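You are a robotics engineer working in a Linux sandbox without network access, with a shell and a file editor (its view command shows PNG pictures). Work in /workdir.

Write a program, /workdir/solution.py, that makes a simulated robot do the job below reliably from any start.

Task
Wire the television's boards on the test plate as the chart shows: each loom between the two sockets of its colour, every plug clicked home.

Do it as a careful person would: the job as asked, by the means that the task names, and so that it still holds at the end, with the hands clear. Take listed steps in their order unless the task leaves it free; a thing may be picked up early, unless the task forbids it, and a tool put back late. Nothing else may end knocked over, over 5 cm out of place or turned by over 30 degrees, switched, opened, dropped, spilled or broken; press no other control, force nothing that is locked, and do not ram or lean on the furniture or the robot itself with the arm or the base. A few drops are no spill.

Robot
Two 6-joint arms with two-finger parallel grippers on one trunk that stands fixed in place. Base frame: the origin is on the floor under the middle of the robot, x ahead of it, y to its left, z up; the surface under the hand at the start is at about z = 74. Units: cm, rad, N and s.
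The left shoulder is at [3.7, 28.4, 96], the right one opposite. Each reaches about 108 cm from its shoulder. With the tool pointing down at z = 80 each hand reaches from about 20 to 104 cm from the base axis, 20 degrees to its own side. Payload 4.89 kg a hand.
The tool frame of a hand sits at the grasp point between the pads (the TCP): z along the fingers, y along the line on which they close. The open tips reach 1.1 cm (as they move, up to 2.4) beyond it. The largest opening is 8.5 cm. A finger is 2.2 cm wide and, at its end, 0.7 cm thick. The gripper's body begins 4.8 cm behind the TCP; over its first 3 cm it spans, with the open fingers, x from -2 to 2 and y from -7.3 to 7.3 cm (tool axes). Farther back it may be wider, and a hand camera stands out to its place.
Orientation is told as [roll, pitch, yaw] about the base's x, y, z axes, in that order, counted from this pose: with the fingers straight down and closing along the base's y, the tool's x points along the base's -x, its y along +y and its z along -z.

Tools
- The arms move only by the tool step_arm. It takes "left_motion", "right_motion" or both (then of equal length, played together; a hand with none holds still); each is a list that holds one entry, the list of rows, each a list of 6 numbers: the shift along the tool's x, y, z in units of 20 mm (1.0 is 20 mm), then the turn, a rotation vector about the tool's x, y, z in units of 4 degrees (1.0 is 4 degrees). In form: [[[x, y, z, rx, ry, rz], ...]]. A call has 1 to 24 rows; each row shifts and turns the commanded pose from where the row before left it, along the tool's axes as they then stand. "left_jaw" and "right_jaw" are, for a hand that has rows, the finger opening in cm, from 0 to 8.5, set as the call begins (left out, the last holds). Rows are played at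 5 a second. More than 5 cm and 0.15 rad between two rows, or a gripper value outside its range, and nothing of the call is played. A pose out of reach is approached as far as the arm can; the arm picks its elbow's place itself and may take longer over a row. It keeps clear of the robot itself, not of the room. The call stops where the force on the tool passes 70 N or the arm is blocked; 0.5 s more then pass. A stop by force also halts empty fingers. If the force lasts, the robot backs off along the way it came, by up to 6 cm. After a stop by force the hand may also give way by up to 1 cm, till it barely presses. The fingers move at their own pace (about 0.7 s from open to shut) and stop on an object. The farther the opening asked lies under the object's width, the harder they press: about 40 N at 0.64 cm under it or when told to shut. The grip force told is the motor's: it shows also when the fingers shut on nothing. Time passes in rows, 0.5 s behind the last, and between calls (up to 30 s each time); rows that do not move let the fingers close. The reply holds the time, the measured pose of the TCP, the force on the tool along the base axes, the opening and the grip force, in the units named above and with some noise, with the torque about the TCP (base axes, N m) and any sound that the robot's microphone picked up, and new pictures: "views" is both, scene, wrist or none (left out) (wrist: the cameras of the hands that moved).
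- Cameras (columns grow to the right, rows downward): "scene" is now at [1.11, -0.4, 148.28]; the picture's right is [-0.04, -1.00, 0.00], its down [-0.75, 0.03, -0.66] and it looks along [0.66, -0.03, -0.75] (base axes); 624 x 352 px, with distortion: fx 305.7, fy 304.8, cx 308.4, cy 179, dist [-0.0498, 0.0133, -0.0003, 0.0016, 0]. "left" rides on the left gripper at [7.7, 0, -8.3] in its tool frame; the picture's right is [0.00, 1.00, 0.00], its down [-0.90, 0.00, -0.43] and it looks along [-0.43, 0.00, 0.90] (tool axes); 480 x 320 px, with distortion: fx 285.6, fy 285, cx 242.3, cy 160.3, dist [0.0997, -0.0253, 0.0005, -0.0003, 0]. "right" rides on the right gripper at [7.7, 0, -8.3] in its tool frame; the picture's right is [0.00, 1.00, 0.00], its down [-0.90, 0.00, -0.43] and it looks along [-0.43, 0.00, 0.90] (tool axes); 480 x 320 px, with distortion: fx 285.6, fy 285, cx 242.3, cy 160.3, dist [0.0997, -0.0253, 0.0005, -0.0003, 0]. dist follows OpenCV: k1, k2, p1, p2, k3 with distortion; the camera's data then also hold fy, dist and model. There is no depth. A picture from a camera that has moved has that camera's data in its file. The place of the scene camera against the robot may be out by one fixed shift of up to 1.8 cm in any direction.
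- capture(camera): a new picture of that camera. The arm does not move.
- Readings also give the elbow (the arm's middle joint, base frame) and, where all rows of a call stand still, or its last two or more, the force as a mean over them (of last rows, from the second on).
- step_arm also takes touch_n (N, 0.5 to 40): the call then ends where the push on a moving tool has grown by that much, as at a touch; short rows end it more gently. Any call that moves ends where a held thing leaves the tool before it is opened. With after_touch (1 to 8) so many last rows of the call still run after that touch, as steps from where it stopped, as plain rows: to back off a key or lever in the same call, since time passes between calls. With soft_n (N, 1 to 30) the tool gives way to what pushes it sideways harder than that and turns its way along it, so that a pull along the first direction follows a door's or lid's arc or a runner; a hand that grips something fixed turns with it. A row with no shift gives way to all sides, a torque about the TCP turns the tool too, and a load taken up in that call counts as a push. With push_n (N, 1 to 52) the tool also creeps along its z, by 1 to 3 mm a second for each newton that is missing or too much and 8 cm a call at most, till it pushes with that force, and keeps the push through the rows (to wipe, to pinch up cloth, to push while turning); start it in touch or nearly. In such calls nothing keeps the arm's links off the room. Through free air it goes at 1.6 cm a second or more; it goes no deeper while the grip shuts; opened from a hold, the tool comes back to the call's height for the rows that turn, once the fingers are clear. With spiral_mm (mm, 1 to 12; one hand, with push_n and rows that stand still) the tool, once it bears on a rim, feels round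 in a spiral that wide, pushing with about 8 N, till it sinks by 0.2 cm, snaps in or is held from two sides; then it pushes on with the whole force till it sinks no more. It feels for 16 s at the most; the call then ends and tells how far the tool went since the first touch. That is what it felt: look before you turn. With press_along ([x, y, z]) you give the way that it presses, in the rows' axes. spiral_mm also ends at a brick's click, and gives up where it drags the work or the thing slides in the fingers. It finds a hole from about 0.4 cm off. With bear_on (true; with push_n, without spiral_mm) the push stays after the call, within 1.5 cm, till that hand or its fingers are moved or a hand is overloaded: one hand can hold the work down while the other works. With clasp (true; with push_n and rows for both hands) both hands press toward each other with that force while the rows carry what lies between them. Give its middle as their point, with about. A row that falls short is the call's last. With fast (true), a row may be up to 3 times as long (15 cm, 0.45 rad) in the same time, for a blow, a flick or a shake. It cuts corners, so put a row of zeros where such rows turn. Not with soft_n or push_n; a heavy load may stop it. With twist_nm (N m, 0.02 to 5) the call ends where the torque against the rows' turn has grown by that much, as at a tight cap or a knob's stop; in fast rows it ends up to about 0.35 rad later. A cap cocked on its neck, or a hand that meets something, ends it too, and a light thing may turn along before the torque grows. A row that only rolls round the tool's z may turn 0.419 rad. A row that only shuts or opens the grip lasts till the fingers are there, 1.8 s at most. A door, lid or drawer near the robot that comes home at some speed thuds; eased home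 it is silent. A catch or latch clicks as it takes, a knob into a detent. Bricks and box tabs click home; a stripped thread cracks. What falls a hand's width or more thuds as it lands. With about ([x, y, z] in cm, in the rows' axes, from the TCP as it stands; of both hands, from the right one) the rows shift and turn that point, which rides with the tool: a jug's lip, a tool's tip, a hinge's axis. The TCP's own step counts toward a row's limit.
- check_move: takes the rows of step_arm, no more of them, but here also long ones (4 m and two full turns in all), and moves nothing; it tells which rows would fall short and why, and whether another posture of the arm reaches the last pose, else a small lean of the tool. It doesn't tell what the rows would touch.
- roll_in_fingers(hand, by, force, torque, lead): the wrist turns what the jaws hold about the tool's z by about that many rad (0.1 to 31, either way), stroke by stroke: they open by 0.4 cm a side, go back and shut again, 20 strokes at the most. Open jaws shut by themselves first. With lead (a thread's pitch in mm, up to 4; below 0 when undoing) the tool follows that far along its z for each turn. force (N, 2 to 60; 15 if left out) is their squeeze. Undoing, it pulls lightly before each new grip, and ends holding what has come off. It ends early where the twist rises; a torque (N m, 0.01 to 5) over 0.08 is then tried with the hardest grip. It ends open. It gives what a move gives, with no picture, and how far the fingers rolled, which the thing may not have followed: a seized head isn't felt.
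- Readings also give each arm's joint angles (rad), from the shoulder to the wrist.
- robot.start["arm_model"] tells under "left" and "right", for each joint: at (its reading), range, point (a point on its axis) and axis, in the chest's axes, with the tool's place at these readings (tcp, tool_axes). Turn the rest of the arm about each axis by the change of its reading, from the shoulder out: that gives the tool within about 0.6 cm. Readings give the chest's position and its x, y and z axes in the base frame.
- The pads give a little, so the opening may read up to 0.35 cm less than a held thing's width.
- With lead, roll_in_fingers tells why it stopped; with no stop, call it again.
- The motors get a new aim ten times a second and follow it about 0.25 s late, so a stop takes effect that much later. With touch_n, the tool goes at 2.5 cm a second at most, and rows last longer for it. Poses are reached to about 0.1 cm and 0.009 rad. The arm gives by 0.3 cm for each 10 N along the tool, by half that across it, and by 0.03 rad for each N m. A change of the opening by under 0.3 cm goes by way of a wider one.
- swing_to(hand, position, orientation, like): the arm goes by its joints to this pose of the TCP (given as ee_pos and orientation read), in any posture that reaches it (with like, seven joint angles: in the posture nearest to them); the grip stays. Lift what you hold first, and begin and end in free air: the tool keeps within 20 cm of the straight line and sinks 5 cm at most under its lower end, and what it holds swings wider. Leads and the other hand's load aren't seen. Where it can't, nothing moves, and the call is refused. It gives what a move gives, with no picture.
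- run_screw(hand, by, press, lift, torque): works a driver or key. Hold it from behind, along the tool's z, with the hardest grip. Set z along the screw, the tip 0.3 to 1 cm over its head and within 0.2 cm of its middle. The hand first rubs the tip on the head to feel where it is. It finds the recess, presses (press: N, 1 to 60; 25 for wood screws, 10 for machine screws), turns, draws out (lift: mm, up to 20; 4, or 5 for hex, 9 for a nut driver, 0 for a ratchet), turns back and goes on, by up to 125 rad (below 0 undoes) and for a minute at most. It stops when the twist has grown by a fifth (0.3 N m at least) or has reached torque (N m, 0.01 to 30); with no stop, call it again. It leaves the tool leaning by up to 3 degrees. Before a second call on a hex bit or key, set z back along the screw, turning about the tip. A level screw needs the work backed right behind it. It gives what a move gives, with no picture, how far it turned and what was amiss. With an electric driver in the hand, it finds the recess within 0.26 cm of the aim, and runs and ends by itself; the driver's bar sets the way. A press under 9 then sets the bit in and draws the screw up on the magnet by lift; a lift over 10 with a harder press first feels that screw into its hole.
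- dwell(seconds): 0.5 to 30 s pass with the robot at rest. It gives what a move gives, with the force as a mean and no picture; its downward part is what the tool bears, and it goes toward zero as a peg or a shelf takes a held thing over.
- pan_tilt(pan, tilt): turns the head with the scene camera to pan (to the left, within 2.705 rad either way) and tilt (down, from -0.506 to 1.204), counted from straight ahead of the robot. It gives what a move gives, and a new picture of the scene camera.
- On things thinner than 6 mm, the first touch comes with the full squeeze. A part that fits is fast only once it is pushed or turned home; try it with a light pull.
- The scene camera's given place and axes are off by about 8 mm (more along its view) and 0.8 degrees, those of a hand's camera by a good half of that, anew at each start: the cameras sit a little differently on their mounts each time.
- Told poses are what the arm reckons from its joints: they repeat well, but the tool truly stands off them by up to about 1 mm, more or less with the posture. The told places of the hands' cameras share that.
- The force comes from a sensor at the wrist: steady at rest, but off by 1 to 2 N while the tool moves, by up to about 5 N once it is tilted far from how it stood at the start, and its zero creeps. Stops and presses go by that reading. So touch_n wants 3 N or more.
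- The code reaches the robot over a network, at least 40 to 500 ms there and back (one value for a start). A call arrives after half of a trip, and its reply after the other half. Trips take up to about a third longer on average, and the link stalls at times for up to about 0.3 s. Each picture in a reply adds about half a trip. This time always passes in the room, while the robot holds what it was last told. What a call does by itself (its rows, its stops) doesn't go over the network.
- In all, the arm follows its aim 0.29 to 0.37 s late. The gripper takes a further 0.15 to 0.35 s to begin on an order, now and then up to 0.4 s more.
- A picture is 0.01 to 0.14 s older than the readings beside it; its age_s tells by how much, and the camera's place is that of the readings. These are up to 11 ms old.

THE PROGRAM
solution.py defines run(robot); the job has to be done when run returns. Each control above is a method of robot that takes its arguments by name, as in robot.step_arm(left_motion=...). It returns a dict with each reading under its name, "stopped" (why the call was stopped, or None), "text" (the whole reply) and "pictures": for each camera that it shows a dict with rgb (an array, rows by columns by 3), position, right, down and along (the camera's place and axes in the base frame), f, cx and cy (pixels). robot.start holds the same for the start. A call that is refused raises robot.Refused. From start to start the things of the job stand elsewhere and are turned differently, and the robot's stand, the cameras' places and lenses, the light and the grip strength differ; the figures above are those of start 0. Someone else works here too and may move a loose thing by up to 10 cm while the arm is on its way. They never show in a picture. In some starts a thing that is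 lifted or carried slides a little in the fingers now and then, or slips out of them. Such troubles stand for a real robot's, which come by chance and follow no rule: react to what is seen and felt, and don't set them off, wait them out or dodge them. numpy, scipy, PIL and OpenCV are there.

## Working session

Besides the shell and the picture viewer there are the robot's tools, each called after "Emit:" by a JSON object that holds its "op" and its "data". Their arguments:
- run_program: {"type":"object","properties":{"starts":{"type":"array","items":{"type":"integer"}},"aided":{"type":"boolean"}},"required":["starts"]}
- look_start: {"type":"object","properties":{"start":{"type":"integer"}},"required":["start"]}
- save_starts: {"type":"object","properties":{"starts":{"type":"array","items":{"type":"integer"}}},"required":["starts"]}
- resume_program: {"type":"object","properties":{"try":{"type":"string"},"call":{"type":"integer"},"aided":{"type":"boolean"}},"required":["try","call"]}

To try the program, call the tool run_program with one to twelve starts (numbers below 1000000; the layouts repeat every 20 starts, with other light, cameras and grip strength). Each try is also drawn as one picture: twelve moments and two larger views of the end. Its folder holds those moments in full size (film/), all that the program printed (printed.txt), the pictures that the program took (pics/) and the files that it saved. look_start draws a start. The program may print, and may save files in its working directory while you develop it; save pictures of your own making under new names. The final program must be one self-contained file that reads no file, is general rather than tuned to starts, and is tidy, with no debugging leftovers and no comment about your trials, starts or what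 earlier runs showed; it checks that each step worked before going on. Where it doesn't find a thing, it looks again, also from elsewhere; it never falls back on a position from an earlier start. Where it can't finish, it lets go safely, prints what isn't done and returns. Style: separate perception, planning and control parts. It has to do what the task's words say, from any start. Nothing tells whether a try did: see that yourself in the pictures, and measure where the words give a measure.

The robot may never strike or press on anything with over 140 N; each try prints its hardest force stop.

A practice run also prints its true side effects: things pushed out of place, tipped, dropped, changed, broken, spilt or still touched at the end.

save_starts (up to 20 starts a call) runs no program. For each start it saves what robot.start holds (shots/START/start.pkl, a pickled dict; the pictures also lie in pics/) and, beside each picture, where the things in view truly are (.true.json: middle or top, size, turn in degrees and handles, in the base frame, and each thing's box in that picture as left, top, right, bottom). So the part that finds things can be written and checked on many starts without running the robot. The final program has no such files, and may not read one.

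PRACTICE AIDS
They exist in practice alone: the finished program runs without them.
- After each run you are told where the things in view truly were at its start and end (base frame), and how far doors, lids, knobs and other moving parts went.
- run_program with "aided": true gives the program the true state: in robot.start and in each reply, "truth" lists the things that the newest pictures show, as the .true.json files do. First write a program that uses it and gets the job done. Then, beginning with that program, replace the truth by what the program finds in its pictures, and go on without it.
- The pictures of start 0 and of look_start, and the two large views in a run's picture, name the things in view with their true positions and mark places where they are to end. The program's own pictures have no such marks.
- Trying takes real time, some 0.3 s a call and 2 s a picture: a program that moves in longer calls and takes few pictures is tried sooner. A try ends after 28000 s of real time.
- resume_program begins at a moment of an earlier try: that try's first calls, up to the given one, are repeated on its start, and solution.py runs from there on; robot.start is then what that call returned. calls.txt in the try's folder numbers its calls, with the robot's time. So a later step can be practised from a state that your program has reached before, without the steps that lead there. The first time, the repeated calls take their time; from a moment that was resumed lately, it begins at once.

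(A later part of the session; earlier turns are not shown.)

```bash
cd /workdir && ls runs | tail -8 && ls runs/035_start4 runs/035_start4/film | head -80 && head -30 runs/035_start4/calls.txt && cat runs/035_start4/log.txt | head -60
```

```text
028_start4
029_start0
030_start0
031_start0
032_start0
033_start0
034_start0
035_start4
runs/035_start4:
calls.txt
film
film.png
log.txt
p004_inspect.pkl
p007_inspect.pkl
p011_inspect.pkl
p014_inspect.pkl
p017_look_over.pkl
p021_g_first_plug.pkl
p030_g_hang.pkl
p033_g_plug_in.pkl
p040_g_look_closely.pkl
p043_g_look_closely.pkl
p046_g_look_closely.pkl
p049_g_second_plug.pkl
p056_g_plug_in.pkl
pics
printed.txt
solution.py

runs/035_start4/film:
00_111s.png
01_132s.png
02_160s.png
03_192s.png
04_231s.png
05_294s.png
06_344s.png
07_407s.png
08_485s.png
09_574s.png
10_675s.png
11_782s.png
1 3.1 s step_arm
2 6.0 s step_arm
3 7.2 s pan_tilt
4 12.2 s step_arm
5 12.3 s capture
6 14.7 s step_arm
7 14.9 s capture
8 17.7 s step_arm
9 17.8 s capture
10 23.2 s step_arm
11 23.4 s capture
12 28.8 s step_arm
13 34.0 s step_arm
14 34.3 s capture
15 36.7 s step_arm
16 36.9 s capture
17 39.7 s step_arm
18 39.8 s capture
19 45.3 s step_arm
20 45.4 s capture
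21 48.9 s step_arm
22 49.1 s capture
23 51.4 s check_move
24 51.6 s check_move
25 54.4 s step_arm
26 54.6 s capture
27 55.5 s check_move
28 55.6 s check_move
29 57.6 s step_arm
30 59.5 s step_arm
[0] inspect
      [1] ['stops so far: 1, the hardest at 70 N']
      [3] ['stops so far: 1, the hardest at 70 N']
      [6] ['stops so far: 1, the hardest at 70 N']
      [8] ['stops so far: 1, the hardest at 70 N']
      [10] ['stops so far: 1, the hardest at 70 N']
      [13] ['stops so far: 1, the hardest at 70 N']
   height green [-7.50 -10.50] 0.60 0.32
   height green [-7.50 -10.50] 0.65 0.26
   height blue [-2.50 -5.50] 0.55 0.20
   height blue [-2.50 -5.50] 0.60 0.22
   height green [5.50 -9.00] 0.70 0.21
   height green [5.50 -9.00] 0.70 0.21
   height orange [-5.00 -15.80] 0.70 0.23
   missing [('blue', 1), ('green', 0), ('green', 1), ('orange', 0), ('orange', 1)]
[14] first_plug green
      [16] ['stops so far: 1, the hardest at 70 N']
   plan_first P([-15.33 -21.81 0.50] a[-0.04 1.00 0] n[0 0 1.00]) twin [0 -3.95 -0.55] (0.3, -8.0) swing 0 top 23
      [20] ['stops so far: 1, the hardest at 70 N']
   refine 0.67 by [0 0.05 0.02] [-6.00 0 0] P([-15.28 -21.79 0.50] a[0.07 1.00 0] n[0 0 1.00]) truth [[-15.27 -21.86 0.65] y-94 t93]
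   refine 0.57 by [0 -0.01 -0.05] [1.00 0 0] P([-19.28 -22.56 0.50] a[0.12 0.99 0] n[0 0 1.00]) truth [[-19.28 -22.55 0.55] y108 t90]
   plan_first P([-15.28 -21.79 0.50] a[0.07 1.00 0] n[0 0 1.00]) twin [0 -3.94 -1.03] (0.3, -8.0) swing 0 top 23
[23] close_on right P([-15.28 -21.79 0.50] a[0.07 1.00 0] n[0 0 1.00]) G(slant55 at[0.25 0 -0.07] play0.50 c0.09)
      [24] ['stops so far: 1, the hardest at 70 N']
      [25] ['stops so far: 1, the hardest at 70 N', "stopped in row 5 (right hand): the force on the tool changed by as much as was asked; the commanded pose now lies on the row's line, as far along as the tool got"]
      [26] ['stops so far: 1, the hardest at 70 N']
   opening 1.48 off [0.01 -0.33 0.21]
      [27] ['stops so far: 1, the hardest at 70 N']
      [28] ['stops so far: 1, the hardest at 70 N']
      [29] ['stops so far: 1, the hardest at 70 N']
   hang [-0.71 -5.20 -12.60] [[5.84 -13.09 19.05] y180 t3, [5.13 -18.28 6.45] y174 t14]
      [31] ['stops so far: 1, the hardest at 70 N']
[31] plug_in right green 0 G(slant55 at[0.25 0 -0.07] play0.50 c0.09)
      [32] ['stops so far: 1, the hardest at 70 N']
   refine 0.62 by [0 0.10 0.11] [0 0 0] P([5.51 -9.02 5.65] a[0 0 -1.00] n[-1.00 0.01 0]) truth [[5.54 -9.09 5.55] y180 t3]
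      [34] ['stops so far: 1, the hardest at 70 N']
      [35] ['stops so far: 1, the hardest at 70 N']
   press (4,) True went [-0.17 0.09 -0.87] force [-3.00 1.10 2.70] opening 1.48
   truth [[5.73 -17.89 3.35] y176 t3, [5.44 -9.08 3.25] y-180 t1]
      [36] ['stops so far: 1, the hardest at 70 N']
   way_out 3 [-2.21 -5.01 0.67] tool z [0.61 0 -0.79]
      [37] ['stops so far: 1, the hardest at 70 N']
[37] second_plug green
[37] look_closely right green [69.37 -12.91 76.80]
      [39] ['stops so far: 1, the hardest at 70 N']
      [42] ['stops so far: 1, the hardest at 70 N']
      [45] ['stops so far: 1, the hardest at 70 N']
   look_closely -> [P([5.74 -17.82 3.42] a[0.07 -0.04 -1.00] n[0.98 -0.18 0.08]) [. . .]]
   truth [[5.73 -17.89 3.35] y176 t4, [5.44 -9.08 3.25] y-180 t0]
      [48] ['stops so far: 1, the hardest at 70 N']
   refine 0.54 by [-0.04 -0.01 0] [0 -1.00 -3.00] P([5.70 -17.80 3.41] a[0.06 -0.03 -1.00] n[0.99 -0.13 0.06]) truth [[5.73 -17.89 3.35] y176 t4]
[50] close_on right P([5.70 -17.80 3.41] a[0.06 -0.03 -1.00] n[-0.99 0.13 -0.06]) G(slant55 at[0.25 0 -0.52] play0.65 c0.19)
      [51] ['stops so far: 1, the hardest at 70 N']
      [52] ['stops so far: 1, the hardest at 70 N']
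      [53] ['stops so far: 1, the hardest at 70 N']
   opening 1.56 off [-0.01 -0.01 -0.02]
      [54] ['stops so far: 1, the hardest at 70 N']
[54] plug_in right green 1 G(slant55 at[0.25 0 -0.52] play0.65 c0.19)
      [55] ['stops so far: 1, the hardest at 70 N']
   refine 0.51 by [0 0.03 0.15] [2.00 0 1.00] P([-7.39 -10.47 5.69] a[0 -0.03 -1.00] n[-1.00 0.01 0]) truth [[-7.26 -10.57 5.55] y177 t3]
```

```bash
cd /workdir && wc -l src/*.py dev.py && cat src/a_head.py src/e_plan.py
```

```text
  107 src/a_head.py
  213 src/b_plate.py
  328 src/c_plug.py
  406 src/e_plan.py
  108 src/f_arm.py
  448 src/g_job.py
  112 dev.py
 1722 total
"""Wire the television's boards: five looms, ten plugs, each clicked into a socket of its colour.

The plugs lie flat and the sockets face up, so a plug is taken by its narrow sides with the
hand leaning over its lead, turned tongue-down and pressed home.  The loom's other plug is
stood on its tongue on the way, and is then fetched from there.

Parts: the workpieces' shapes, PERCEPTION, PLANNING, CONTROL, THE JOB.  Units: cm, rad, N.
"""
import contextlib
import functools
import itertools
import math
from dataclasses import dataclass

import cv2
import numpy as np
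from scipy.optimize import least_squares
from scipy.spatial import cKDTree
from scipy.spatial.transform import Rotation

X, Y, Z = np.eye(3)
HANDS = ("left", "right")
TABLE_Z = 74.0

# The test plate in its own frame: origin on the table under its middle, axes as on the chart.
PLATE_HALF = (11.8, 19.0)
BOARD_Z = 1.45
GREEN_BOARDS = ((-11.0, -0.6, -18.3, 2.1), (1.3, 7.0, -4.5, 3.4), (0.9, 9.9, -18.5, -13.7))
BROWN_BOARDS = ((-11.0, 4.9, 4.8, 18.2), (1.8, 7.1, -12.1, -6.1))
# The plate itself and what stands on it, as x from, x to, y from, y to, top.
PLATE_PARTS = (
    (-PLATE_HALF[0], PLATE_HALF[0], -PLATE_HALF[1], PLATE_HALF[1], 0.5),
    *((*board, BOARD_Z) for board in GREEN_BOARDS + BROWN_BOARDS),
    (8.1, 10.5, -4.2, 18.2, BOARD_Z), (8.9, 10.0, -2.0, 9.2, 1.8),              # backlight strip, its lamps
    (-3.0, -1.0, -13.2, -9.9, 2.25), (-8.3, -6.0, -6.6, -4.3, 1.6),             # tuner can, processor
    (1.6, 3.9, 13.0, 17.0, 3.2), (-4.1, -0.8, 12.9, 16.4, 3.5),                 # heat sink, transformer
    (-8.2, -6.2, 14.5, 16.5, 3.9), (-8.3, -7.3, 12.5, 13.5, 2.6), (-3.7, -2.7, 8.6, 11.1, 2.6),  # capacitors
    (7.6, 11.2, -12.7, -6.1, 2.1), (7.9, 9.2, -18.2, -14.4, 2.4),               # loudspeaker, keys
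)
# Middles of the socket mouths.  The looms are wired in this order.
SOCKETS = {
    "blue": ((5.0, -0.5, 2.67), (-2.5, -5.5, 2.67)),
    "green": ((5.5, -9.0, 2.67), (-7.5, -10.5, 2.67)),
    "orange": ((4.5, -16.0, 2.67), (-5.0, -15.8, 2.67)),
    "yellow": ((9.4, 14.0, 2.67), (1.2, 8.0, 2.67)),
    "red": ((-7.5, 8.0, 2.67), (-7.5, -0.5, 2.67)),
}
SOCKET_HALF_THICK, SOCKET_WALL = 0.7, 0.2

# The chart leans back from its foot.
CHART_HALF_WIDTH, CHART_LENGTH, CHART_LEAN = 21.0, 29.7, math.radians(25)

# A plug in its own frame: x out of its broad face, y across its width, z towards the tongue.
PLUG_WIDTH = {"orange": 2.1, "green": 1.5, "blue": 2.8, "yellow": 1.8, "red": 2.4}
PLUG_HALF_THICK = 0.5
PLUG_BACK, PLUG_FRONT, PLUG_TIP = -1.35, 0.65, 1.35
LEAD_RADIUS, LEAD_LENGTH = 0.2, 26.0


def unit(v):
    v = np.asarray(v, float)
    return v / np.linalg.norm(v)


def turn(rotvec):
    return Rotation.from_rotvec(rotvec).as_matrix()


def rotvec_of(matrix):
    return Rotation.from_matrix(matrix).as_rotvec()


@dataclass(frozen=True)
class Pose:
    """A frame: its origin p and the matrix R whose columns are its axes."""
    p: np.ndarray
    R: np.ndarray

    def __matmul__(self, other):
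        return Pose(self.p + self.R @ other.p, self.R @ other.R)

    def inverse(self):
        return Pose(-self.R.T @ self.p, self.R.T)

    def apply(self, points):
        return np.asarray(points, float) @ self.R.T + self.p

    def local(self, points):
        return (np.asarray(points, float) - self.p) @ self.R

    def shifted(self, by):
        return Pose(self.p + by, self.R)

    def nudged(self, twist):
        """Shifted by twist[:3] and turned by twist[3:], both in its own axes."""
        return self @ Pose(np.asarray(twist[:3], float), turn(twist[3:]))

    def towards(self, other, share):
        spin = turn(share * rotvec_of(self.R.T @ other.R))
        return Pose(self.p + share * (other.p - self.p), self.R @ spin)

    def gap(self, other):
        """Distance and angle to another pose."""
        return (float(np.linalg.norm(other.p - self.p)),
                float(np.linalg.norm(rotvec_of(self.R.T @ other.R))))




# =============================================================================================
# PLANNING
# =============================================================================================

TOOL_DOWN = np.diag([-1.0, 1.0, -1.0])
CAMERA_AT = np.array([7.7, 0.0, -8.3])
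CAMERA_ALONG = unit([-0.43, 0.0, 0.90])
OTHER_FACE = Pose(np.zeros(3), turn(math.pi * Z))  # a plug is the same from both faces
WIDE_OPEN = 8.5
RUN_UP = 7.0        # the straight way to a grasp, along the fingers
HOVER = 2.5         # a held plug waits this high over its seat
TRAVEL_HEIGHT = 24.0

# Where a loom's second plug can be stood, from its first socket and along the plate's axes.
STANDS = {"blue": ((0.3, 8.5),), "green": ((0.3, -8.0),), "orange": ((0, -8.8),),
          "yellow": ((0, 8.5), (0, -8.0)), "red": ((-0.3, -9.0),)}
SPARE_STANDS = tuple(itertools.product((0, -3, 3, -6, 6), (-8.5, 8.5, -5.5, 5.5)))
# Seen from a plug that is held tongue-down, its twin hangs this far aside and below.
HANG_ASIDE, HANG_BELOW = 4.0, 13.6


def tool_axes(yaw, lean):
    """Tool axes with the fingers pointing down and, by `lean`, towards the heading `yaw` (degrees)."""
    return turn(math.radians(yaw) * Z) @ turn(-math.radians(lean) * Y) @ TOOL_DOWN


def camera_pose(target, distance, axes):
    """The tool pose with these axes from which the hand camera looks at `target`."""
    return Pose(np.asarray(target, float) - axes @ (CAMERA_ALONG * distance + CAMERA_AT), axes)


def between(start, end, step=3.0, angle=0.12):
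    """Evenly spaced poses from one pose (left out) to another."""
    distance, spin = start.gap(end)
    count = max(1, math.ceil(distance / step), math.ceil(spin / angle))
    return [start.towards(end, (k + 1) / count) for k in range(count)]


def along(poses, step=3.0, angle=0.25):
    return poses[:1] + [pose for a, b in zip(poses, poses[1:]) for pose in between(a, b, step, angle)]


def backed(tool, by=RUN_UP):
    return tool.shifted(-by * tool.R[:, 2])


def at_height(pose, z):
    return pose.shifted((z - pose.p[2]) * Z)


def finger_reach(opening):
    """How far the fingertips stand beyond the TCP."""
    return 2.44 - 1.32 * ((opening - 1.5) / 7) ** 2


@functools.lru_cache(maxsize=None)
def hand_shape(opening):
    """The hand as balls in the tool frame, one a row: x, y, z, radius."""
    tip, gap = finger_reach(opening), opening / 2
    balls = [(0, 0, z, 3.9) for z in (-9, -12.5, -16, -19)] + [(0, 0, -23.8, 4.6)]
    balls += [(8.0, 0, -9.5, 2.1), (5.0, 0, -10, 1.2), (-5.0, 0, -8.5, 2.2)]  # the camera, its stalk, the block opposite
    for sign in (-1, 1):
        balls += [(0, sign * (gap + 1.5), -3.8, 2), (0, sign * 4.9, -6.5, 2)]
        for back, x, y in itertools.product((0, 0.4, 0.9, 1.6, 2.6), np.linspace(-1.1, 1.1, 5), (0, 0.4, 0.8)):
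            balls.append((x, sign * (gap + y), tip - back, 0))
        for back, x in itertools.product((0.55, 1.0, 1.5, 2.1, 2.8, 3.5, 4.3, 5.1), (-0.9, 0, 0.9)):
            out = np.interp(back, (0.55, 1.8, 3.4, 5.1), (1.45, 1.8, 2.4, 3.1))
            balls.append((x, sign * (gap + out), tip - back, 0))
    return np.array(balls)


def box_in(frame, low, high):
    low, high = np.array(low, float), np.array(high, float)
    return Pose(frame.apply((low + high) / 2), frame.R), (high - low) / 2


def plug_box(colour, plug):
    half = PLUG_WIDTH[colour] / 2
    return box_in(plug, (-PLUG_HALF_THICK, -half, PLUG_BACK), (PLUG_HALF_THICK, half, PLUG_TIP))


def lead_between(first, second, sway=np.zeros(3)):
    """Points along the curve that a lead takes between its two plugs."""
    ends = [plug.apply(PLUG_BACK * Z) for plug in (first, second)]
    pull = 0.72 * math.sqrt(max(LEAD_LENGTH ** 2 - np.sum((ends[0] - ends[1]) ** 2), 0)) - 0.4 * np.linalg.norm(sway)
    bends = [end - pull * plug.R[:, 2] + sway for end, plug in zip(ends, (first, second))]
    t = np.linspace(0, 1, 30)[:, None]
    return (1 - t) ** 3 * ends[0] + 3 * (1 - t) * t * ((1 - t) * bends[0] + t * bends[1]) + t ** 3 * ends[1]


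def seat_pose(plate, colour, k):
    """Where a plug is when it is home in a socket."""
    return plate @ Pose(np.array(SOCKETS[colour][k]) + PLUG_FRONT * Z, plug_axes(-Z, -X))


def fixed_boxes(plate, chart):
    """The plate with all that stands on it, and the chart (or the strip where it may be)."""
    boxes = [box_in(plate, (x0, y0, -1), (x1, y1, top)) for x0, x1, y0, y1, top in PLATE_PARTS]
    for colour, _, mouth in all_sockets():
        half = np.array([SOCKET_HALF_THICK, PLUG_WIDTH[colour] / 2 + SOCKET_WALL, 0])
        boxes.append(box_in(plate, mouth - half - 2 * Z, mouth + half))
    foot = plate @ (chart or plate_pose(PLATE_HALF[0] + 3, 0, 0, 0))
    half = CHART_HALF_WIDTH + (1 if chart else 12)
    boxes.append(box_in(foot.nudged([0, 0, 0, 0, CHART_LEAN, 0]), (-0.8, -half, -1), (14, half, CHART_LENGTH + 2)))
    return boxes


class Room:
    """What the hand keeps off: the table, boxes and lying leads, and arched leads, which give way."""

    def __init__(self, table, boxes, leads=(), arches=()):
        self.table, self.boxes, self.leads, self.arches = table, list(boxes), list(leads), list(arches)
        self.middles, self.axes, self.halves = map(np.array, zip(*((f.p, f.R, half) for f, half in self.boxes)))
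        self.lead_tree, self.arch_tree = (cKDTree(np.vstack([[0, 0, -999], *lines])) for lines in (leads, arches))

    def plus(self, boxes=(), leads=(), arches=()):
        return Room(self.table, self.boxes + list(boxes), self.leads + list(leads), self.arches + list(arches))

    def box_gap(self, points):
        """Each point's distance from the nearest box; below zero inside one."""
        over = abs(np.einsum("nbi,bij->nbj", points[:, None] - self.middles, self.axes)) - self.halves
        return (np.linalg.norm(np.maximum(over, 0), axis=-1) + np.minimum(over.max(-1), 0)).min(1)

    def lead_gap(self, points):
        return float(self.lead_tree.query(points)[0].min())

    def gap(self, tools, opening):
        """The hand's least distance from firm things.  The table is well known and may be neared."""
        shape = hand_shape(opening)
        points = np.vstack([tool.apply(shape[:, :3]) for tool in tools])
        gaps = np.min([self.box_gap(points), points[:, 2] - self.table + 0.4,
                       self.lead_tree.query(points)[0] - LEAD_RADIUS], axis=0)
        return float(np.min(gaps - np.tile(shape[:, 3], len(tools))))

    def arch_gaps(self, tools, opening):
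        shape = hand_shape(opening)
        return np.array([np.min(self.arch_tree.query(tool.apply(shape[:, :3]))[0] - shape[:, 3]) for tool in tools])

    def brush(self, tools, opening):
        """How much the hand comes among the arches on its way through these poses."""
        return float(np.maximum(1.5 - self.arch_gaps(tools, opening), 0).sum())

    def free(self, tools, opening, margin):
        return self.arch_gaps(tools, opening).min() > margin and self.gap(tools, opening) > margin

    def way_out(self, tool, opening):
        """Waypoints that draw the hand back.  From under an arch it first slips out low and sideways."""
        def trouble(way):
            tools, rising = along([tool] + way, 1.5)[2:], between(*([tool] + way)[-2:], 1.5)
            return (self.brush(rising, opening) + 0.1 * self.brush(tools, opening) + 0.3 * len(tools)
                    + 10 * max(0.5 - self.gap(tools, opening), 0))

        clear, well_clear = (tool.nudged(times * np.array([1.35, 0, -1.9, 0, 0, 0])) for times in (1, 2.5))
        beside = [clear.nudged([0, aside, 0, 0, 0, 0]) for aside in (-8, -5, 5, 8)]
        ways = [[backed(tool, RUN_UP + 2)], [well_clear, backed(well_clear, 5)]]
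        return min(ways + [[clear, out, backed(out)] for out in beside], key=trouble)

    def route(self, start, goal, opening):
        """Waypoints for an empty hand: straight where that is free, else over the top."""
        if self.free(along([start, goal]), opening, 2.0):
            return [goal]
        top = self.table + TRAVEL_HEIGHT
        return [at_height(start, max(start.p[2], top)), at_height(goal, max(goal.p[2], top)), goal]


@dataclass(frozen=True)
class Grasp:
    """The tool in the plug's frame, the width between the shut pads, and the play at each open one."""
    hold: Pose
    width: float
    play: float
    cost: float

    @property
    def jaw(self):
        return round(self.width + 2 * self.play, 2)


def slanted(tip, slant, width):
    """A hold across the plug's y, the fingers slanted by `slant` from its face towards its tongue."""
    sin, cos = math.sin(slant), math.cos(slant)
    axes = np.array([[sin, 0, -cos], [0, 1, 0], [cos, 0, sin]])
    return Pose(np.array(tip) - finger_reach(width) * axes[:, 2], axes)


@functools.lru_cache(maxsize=None)
def side_grasps(colour):
    """Grasps by a plug's narrow sides that leave the pads clear of the socket, the best first."""
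    width, grasps = PLUG_WIDTH[colour], []
    side = np.array(list(itertools.product(np.linspace(-0.45, 0.45, 10), [0], np.linspace(-1.3, 0.6, 20))))
    for degrees, spare, out in itertools.product((48, 55, 62, 70), (0.4, 0.6, 0.85, 1.1), (0.25, 0.4, 0.48, 0.6)):
        slant = math.radians(degrees)
        hold = slanted((out, 0, PLUG_FRONT - spare - (SOCKET_HALF_THICK - out) / math.tan(slant)), slant, width)
        on_pad = hold.local(side)
        covered = np.mean((abs(on_pad[:, 0]) < 1.1) & (on_pad[:, 2] < finger_reach(width)))
        for play in (0.65, 0.5, 0.35):
            cost = 0.7 * (0.6 - covered) + 0.008 * abs(degrees - 55) + (0.65 - play) ** 2 * 1.5
            grasps.append(Grasp(hold, width, play, cost))
    return sorted(grasps, key=lambda grasp: grasp.cost)


@functools.lru_cache(maxsize=None)
def lead_grasps():
    """Pinches, from all sides, of the straight piece of lead behind a plug."""
    grasps = []
    for behind, degrees, spin, (deep, play, cost) in itertools.product(
            (0.3, 2.0, 3.5), (0, 25, 50), range(0, 360, 20),
            ((1.6, 0.9, 0), (0.9, 0.6, 0.15), (0.4, 0.55, 0.3), (0.4, 0.35, 0.45))):
        slant = math.radians(degrees)
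        tip = (1.1 * math.sin(slant) - deep, 0, PLUG_BACK - behind - 1.1 * math.cos(slant))
        hold = Pose(np.zeros(3), turn(math.radians(spin) * Z)) @ slanted(tip, slant, 2 * LEAD_RADIUS)
        grasps.append(Grasp(hold, 2 * LEAD_RADIUS, play, cost + 0.06 * behind + 0.002 * degrees))
    return grasps


def best_grasp(room, plug, goal, grasps):
    """The grasp with the best balance of room and firmness, both at `plug` and at `goal`; or None."""
    enough, best = 0.45, (-math.inf, None)
    for grasp in grasps:
        if enough - grasp.cost <= best[0]:
            break
        tool = plug @ grasp.hold
        gap = room.gap([tool], grasp.jaw)
        if gap > 0 and min(gap, enough) - grasp.cost > best[0]:
            gap = min(gap, room.gap([goal @ grasp.hold] + [backed(tool, by) for by in (1, 3, RUN_UP)], grasp.jaw))
            if gap > 0 and min(gap, enough) - grasp.cost > best[0]:
                best = (min(gap, enough) - grasp.cost, grasp)
    return best[1]


def stand_pose(room, colour, seat, stand):
    """A plug on its tongue at `stand` from a seat, let down onto what is there."""
    pose = at_height(seat.nudged([-stand[0], stand[1], 0, 0, 0, 0]), room.table + PLUG_TIP)
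    corners = np.array(list(itertools.product((-0.3, 0.3), PLUG_WIDTH[colour] * np.array([-0.4, 0, 0.4]), [PLUG_TIP])))
    while room.box_gap(pose.apply(corners)).min() < 0:
        pose = pose.shifted(0.1 * Z)
    return pose


def choose_stand(room, colour, seat, other_seat):
    """A place beside `seat` from which a standing plug can be taken to the other seat."""
    def hand_at(stand):
        plug = stand_pose(room, colour, seat, stand)
        grasp = plug.p[2] < seat.p[2] + 1 and best_grasp(room, plug, other_seat, side_grasps(colour))
        return grasp and [plug @ grasp.hold, backed(plug @ grasp.hold, 3)]

    for stand in STANDS[colour]:
        if hand_at(stand):
            return stand
    hands = {stand: hand_at(stand) for stand in SPARE_STANDS}
    return min((stand for stand in hands if hands[stand]), default=STANDS[colour][0],
               key=lambda stand: room.brush(hands[stand], 3.0) + 0.2 * math.dist(stand, STANDS[colour][0]))


def faces(plug, like):
    """The plug's two equal poses, the one whose face is nearer to `like`'s first."""
    return sorted((plug, plug @ OTHER_FACE), key=lambda pose: pose.gap(like)[1])


def face_up(plug):
    return plug if plug.R[2, 0] > 0 else plug @ OTHER_FACE


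def lead_plug(plugs, stand):
    """A lying loom's plugs, first the one that, stood up, has its twin on the side of the stand."""
    first, second = map(face_up, plugs)
    aside = first.local(second.p)[1] - second.local(first.p)[1]
    return (first, second) if aside * stand[1] > 0 else (second, first)


def lies_ready(plug, twin, table):
    """Whether a loom lies flat on the table in a U, its plugs side by side."""
    _, aside, ahead = plug.local(twin.p)
    return (min(plug.R[2, 0], twin.R[2, 0]) > 0.85 and max(plug.p[2], twin.p[2]) < table + 1.3
            and plug.R[:, 2] @ twin.R[:, 2] > 0.6 and 2.5 < abs(aside) < 9 and abs(ahead) < 3.5)


def stand_up(plug, twin, swing):
    """Plug poses that raise a lying loom's U upright, close to the table, and lift it.

    The U also swings about the twin, by `swing` degrees, so that the wrist comes towards the robot.
    """
    heading = unit(plug.R[:, 2] * [1, 1, 0])
    spin = turn(math.copysign(math.radians(swing), heading[1]) * Z)
    upright = Pose(twin.p + spin @ (plug.p - twin.p) + 2.5 * Z, spin @ plug_axes(-Z, heading))
    return [plug.shifted(1.5 * Z), upright, upright.shifted(16 * Z)]


def pick_plans(room, colour, plug, twin, seat, margin=0.5):
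    """Ways to take a lying loom and stand it up, as (grasp, plug poses), the plainest first."""
    grasp = best_grasp(room.plus([plug_box(colour, twin)]), plug, seat, side_grasps(colour))
    for swing in (0, 15, 30, 45, 60) if grasp else ():
        rise = stand_up(plug, twin, swing)
        tools = along([pose @ grasp.hold for pose in rise])
        if room.free(tools, grasp.width, 0.3) and room.free(tools[4:], grasp.width, margin):
            yield grasp, rise


def carry_routes(room, start, seat, stand, grasp):
    """Plug poses from a lifted loom to over its first socket, setting the twin on its stand; the best first."""
    side = math.copysign(1, stand[1])
    over = seat.shifted(seat.R @ [-stand[0], stand[1] - side * HANG_ASIDE, 0])
    landing = [over.shifted(16 * Z), over.shifted(3.5 * Z), seat.shifted(HOVER * Z)]
    hanging = np.array([[0, side * 4.7, below] for below in np.linspace(0, HANG_BELOW + PLUG_TIP, 6)])
    routes = []
    for height, inwards in itertools.product((23, 28, 34), (0, 7, 14)):
        top = room.table + height
        route = [start, at_height(start.shifted(-inwards * X), top), at_height(over, top)]
        poses = along(route)
        points = np.vstack([pose.apply(hanging) for pose in poses])
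        gap = min(room.box_gap(points).min(), room.arch_tree.query(points)[0].min() - 2,
                  room.gap([pose @ grasp.hold for pose in poses], grasp.width))
        routes.append((0.02 * (height + inwards) - min(gap, 3.0), route[1:] + landing))
    return [route for _, route in sorted(routes, key=lambda entry: entry[0])]


def fetch_route(room, plug, seat, grasp):
    """Plug poses from where a loom's second plug stands to over its socket."""
    def trouble(route):
        poses = along(route, 1.5)
        tools = [pose @ grasp.hold for pose in poses]
        gap = min(room.gap(tools, grasp.width), room.box_gap(np.array([pose.apply(PLUG_TIP * Z) for pose in poses])).min())
        return room.brush(tools, grasp.width) + 0.05 * len(poses) + 10 * max(0.8 - gap, 0)

    routes = []
    for rise, back, share in itertools.product((0.5, 3, 6), (0, 2), (0, 0.6, 1)):
        top = max(seat.p[2] + HOVER, plug.p[2] + 1.5) + rise
        corner = seat.shifted(seat.R @ [back, share * seat.local(plug.p)[1], 0])
        routes.append([at_height(plug, top), at_height(corner, top), seat.shifted(HOVER * Z)])
    return min(routes, key=trouble)


def shift_plans(room, moves, least_height):
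    """Ways to move a plug by its lead, as (grasp, plug poses), the best first.

    `moves` are the (start, goal, cost) to choose from.
    """
    plans = []
    for start, goal, cost in moves:
        top = max(start.p[2] + 1, goal.p[2] + 1, room.table + least_height)
        while room.box_gap(np.array([at_height(pose, top).p for pose in along([start, goal], 1.0)])).min() < 1.5:
            top += 0.5
        path = [start, at_height(start, top), at_height(goal, top), goal]
        for grasp in lead_grasps():
            ends = [start @ grasp.hold, goal @ grasp.hold]
            gap = room.gap(ends, grasp.jaw) if max(tool.R[2, 2] for tool in ends) < -0.45 else 0
            if gap <= 0:
                continue
            tools = along([backed(ends[0])] + [pose @ grasp.hold for pose in path] + [backed(ends[1])], 4, 0.5)
            awkward = sum(0.3 * abs(tool.R[2, 1]) + 0.3 * max(-tool.R[0, 2], 0) + 0.1 * tool.R[0, 0] for tool in ends)
            if room.gap(tools, grasp.jaw) > 0:
                plans.append((cost + grasp.cost + awkward + 0.05 * room.brush(tools, grasp.jaw) - min(gap, 0.6), grasp, path))
    return [plan[1:] for plan in sorted(plans, key=lambda plan: plan[0])]


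def standing_moves(plug, seated, stand):
    """Moves that put a fallen plug back on its stand with the bend of its lead towards the seated plug."""
    side = math.copysign(1, stand.local(seated.p)[1])
    start = min(faces(plug, stand), key=lambda pose: pose.gap(stand)[1] - 0.25 * np.clip(side * pose.local(seated.p)[1], -4, 4))
    return [(start, stand.nudged([0, 0, 0, 0, 0, spin]), abs(spin) / 3) for spin in (0, -0.45, 0.45)]


def lying_places(room, plate, colour, plug, twin, stand):
    """Pairs of poses beside the plate to which a loom's plugs can be moved for picking; the nearest first."""
    aside = math.copysign(PLUG_WIDTH[colour] + 3.2, stand[1])
    side = math.copysign(1, plate.local(plug.p + twin.p - plate.p)[1])
    pairs = []
    for x, y, heading in itertools.product(np.arange(-26, 21, 1.5), np.arange(22, 37, 1.5), range(45, 136, 15)):
        tongue = turn(-side * math.radians(heading) * Z) @ X
        first = plate @ Pose(np.array([x, side * y, PLUG_HALF_THICK]), plug_axes(tongue, Z))
        pairs.append((first, first.shifted(aside * first.R[:, 1])))
    if lies_ready(plug, plug.shifted(aside * plug.R[:, 1]), room.table):
        pairs.append((plug, plug.shifted(aside * plug.R[:, 1])))
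    if lies_ready(twin, twin.shifted(aside * twin.R[:, 1]), room.table):
        pairs.append((twin.shifted(-aside * twin.R[:, 1]), twin))

    def effort(pair):
        return sum(np.linalg.norm(new.p - old.p) + 5 * np.linalg.norm(new.R[:, 2] - old.R[:, 2])
                   for new, old in zip(pair, (plug, twin)))

    for first, second in sorted(pairs, key=effort):
        middles, lead = np.array([first.p, second.p]), lead_between(first, second)
        if min(room.box_gap(middles).min(), room.lead_gap(middles)) > 3.0 and room.box_gap(lead).min() > 0.8 < room.lead_gap(lead):
            plan = next(pick_plans(room, colour, first, second, seat_pose(plate, colour, 0), 1.5), None)
            if plan:
                yield (first, second), plan


def viewpoints(room, target, opening):
    """Free tool poses that show `target`: low and near ones first, each well apart from the one before."""
    options = []
    for yaw, (distance, lean) in itertools.product(range(-75, 76, 15), ((23, 30), (28, 20), (33, 5))):
        pose = camera_pose(target, distance, tool_axes(yaw, lean))
        if room.free([pose], opening, 1.5):
            options.append((0.1 * distance + 0.015 * abs(abs(yaw) - 25), pose))
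    taken = []
    while options:
        def worth(option):
            sight = option[1].R @ CAMERA_ALONG
            apart = min((math.acos(min(1.0, sight @ other.R @ CAMERA_ALONG)) for other in taken), default=0)
            return 4 * min(apart, 0.8) - option[0]

        taken.append(options.pop(max(range(len(options)), key=lambda k: worth(options[k])))[1])
        yield taken[-1]
```

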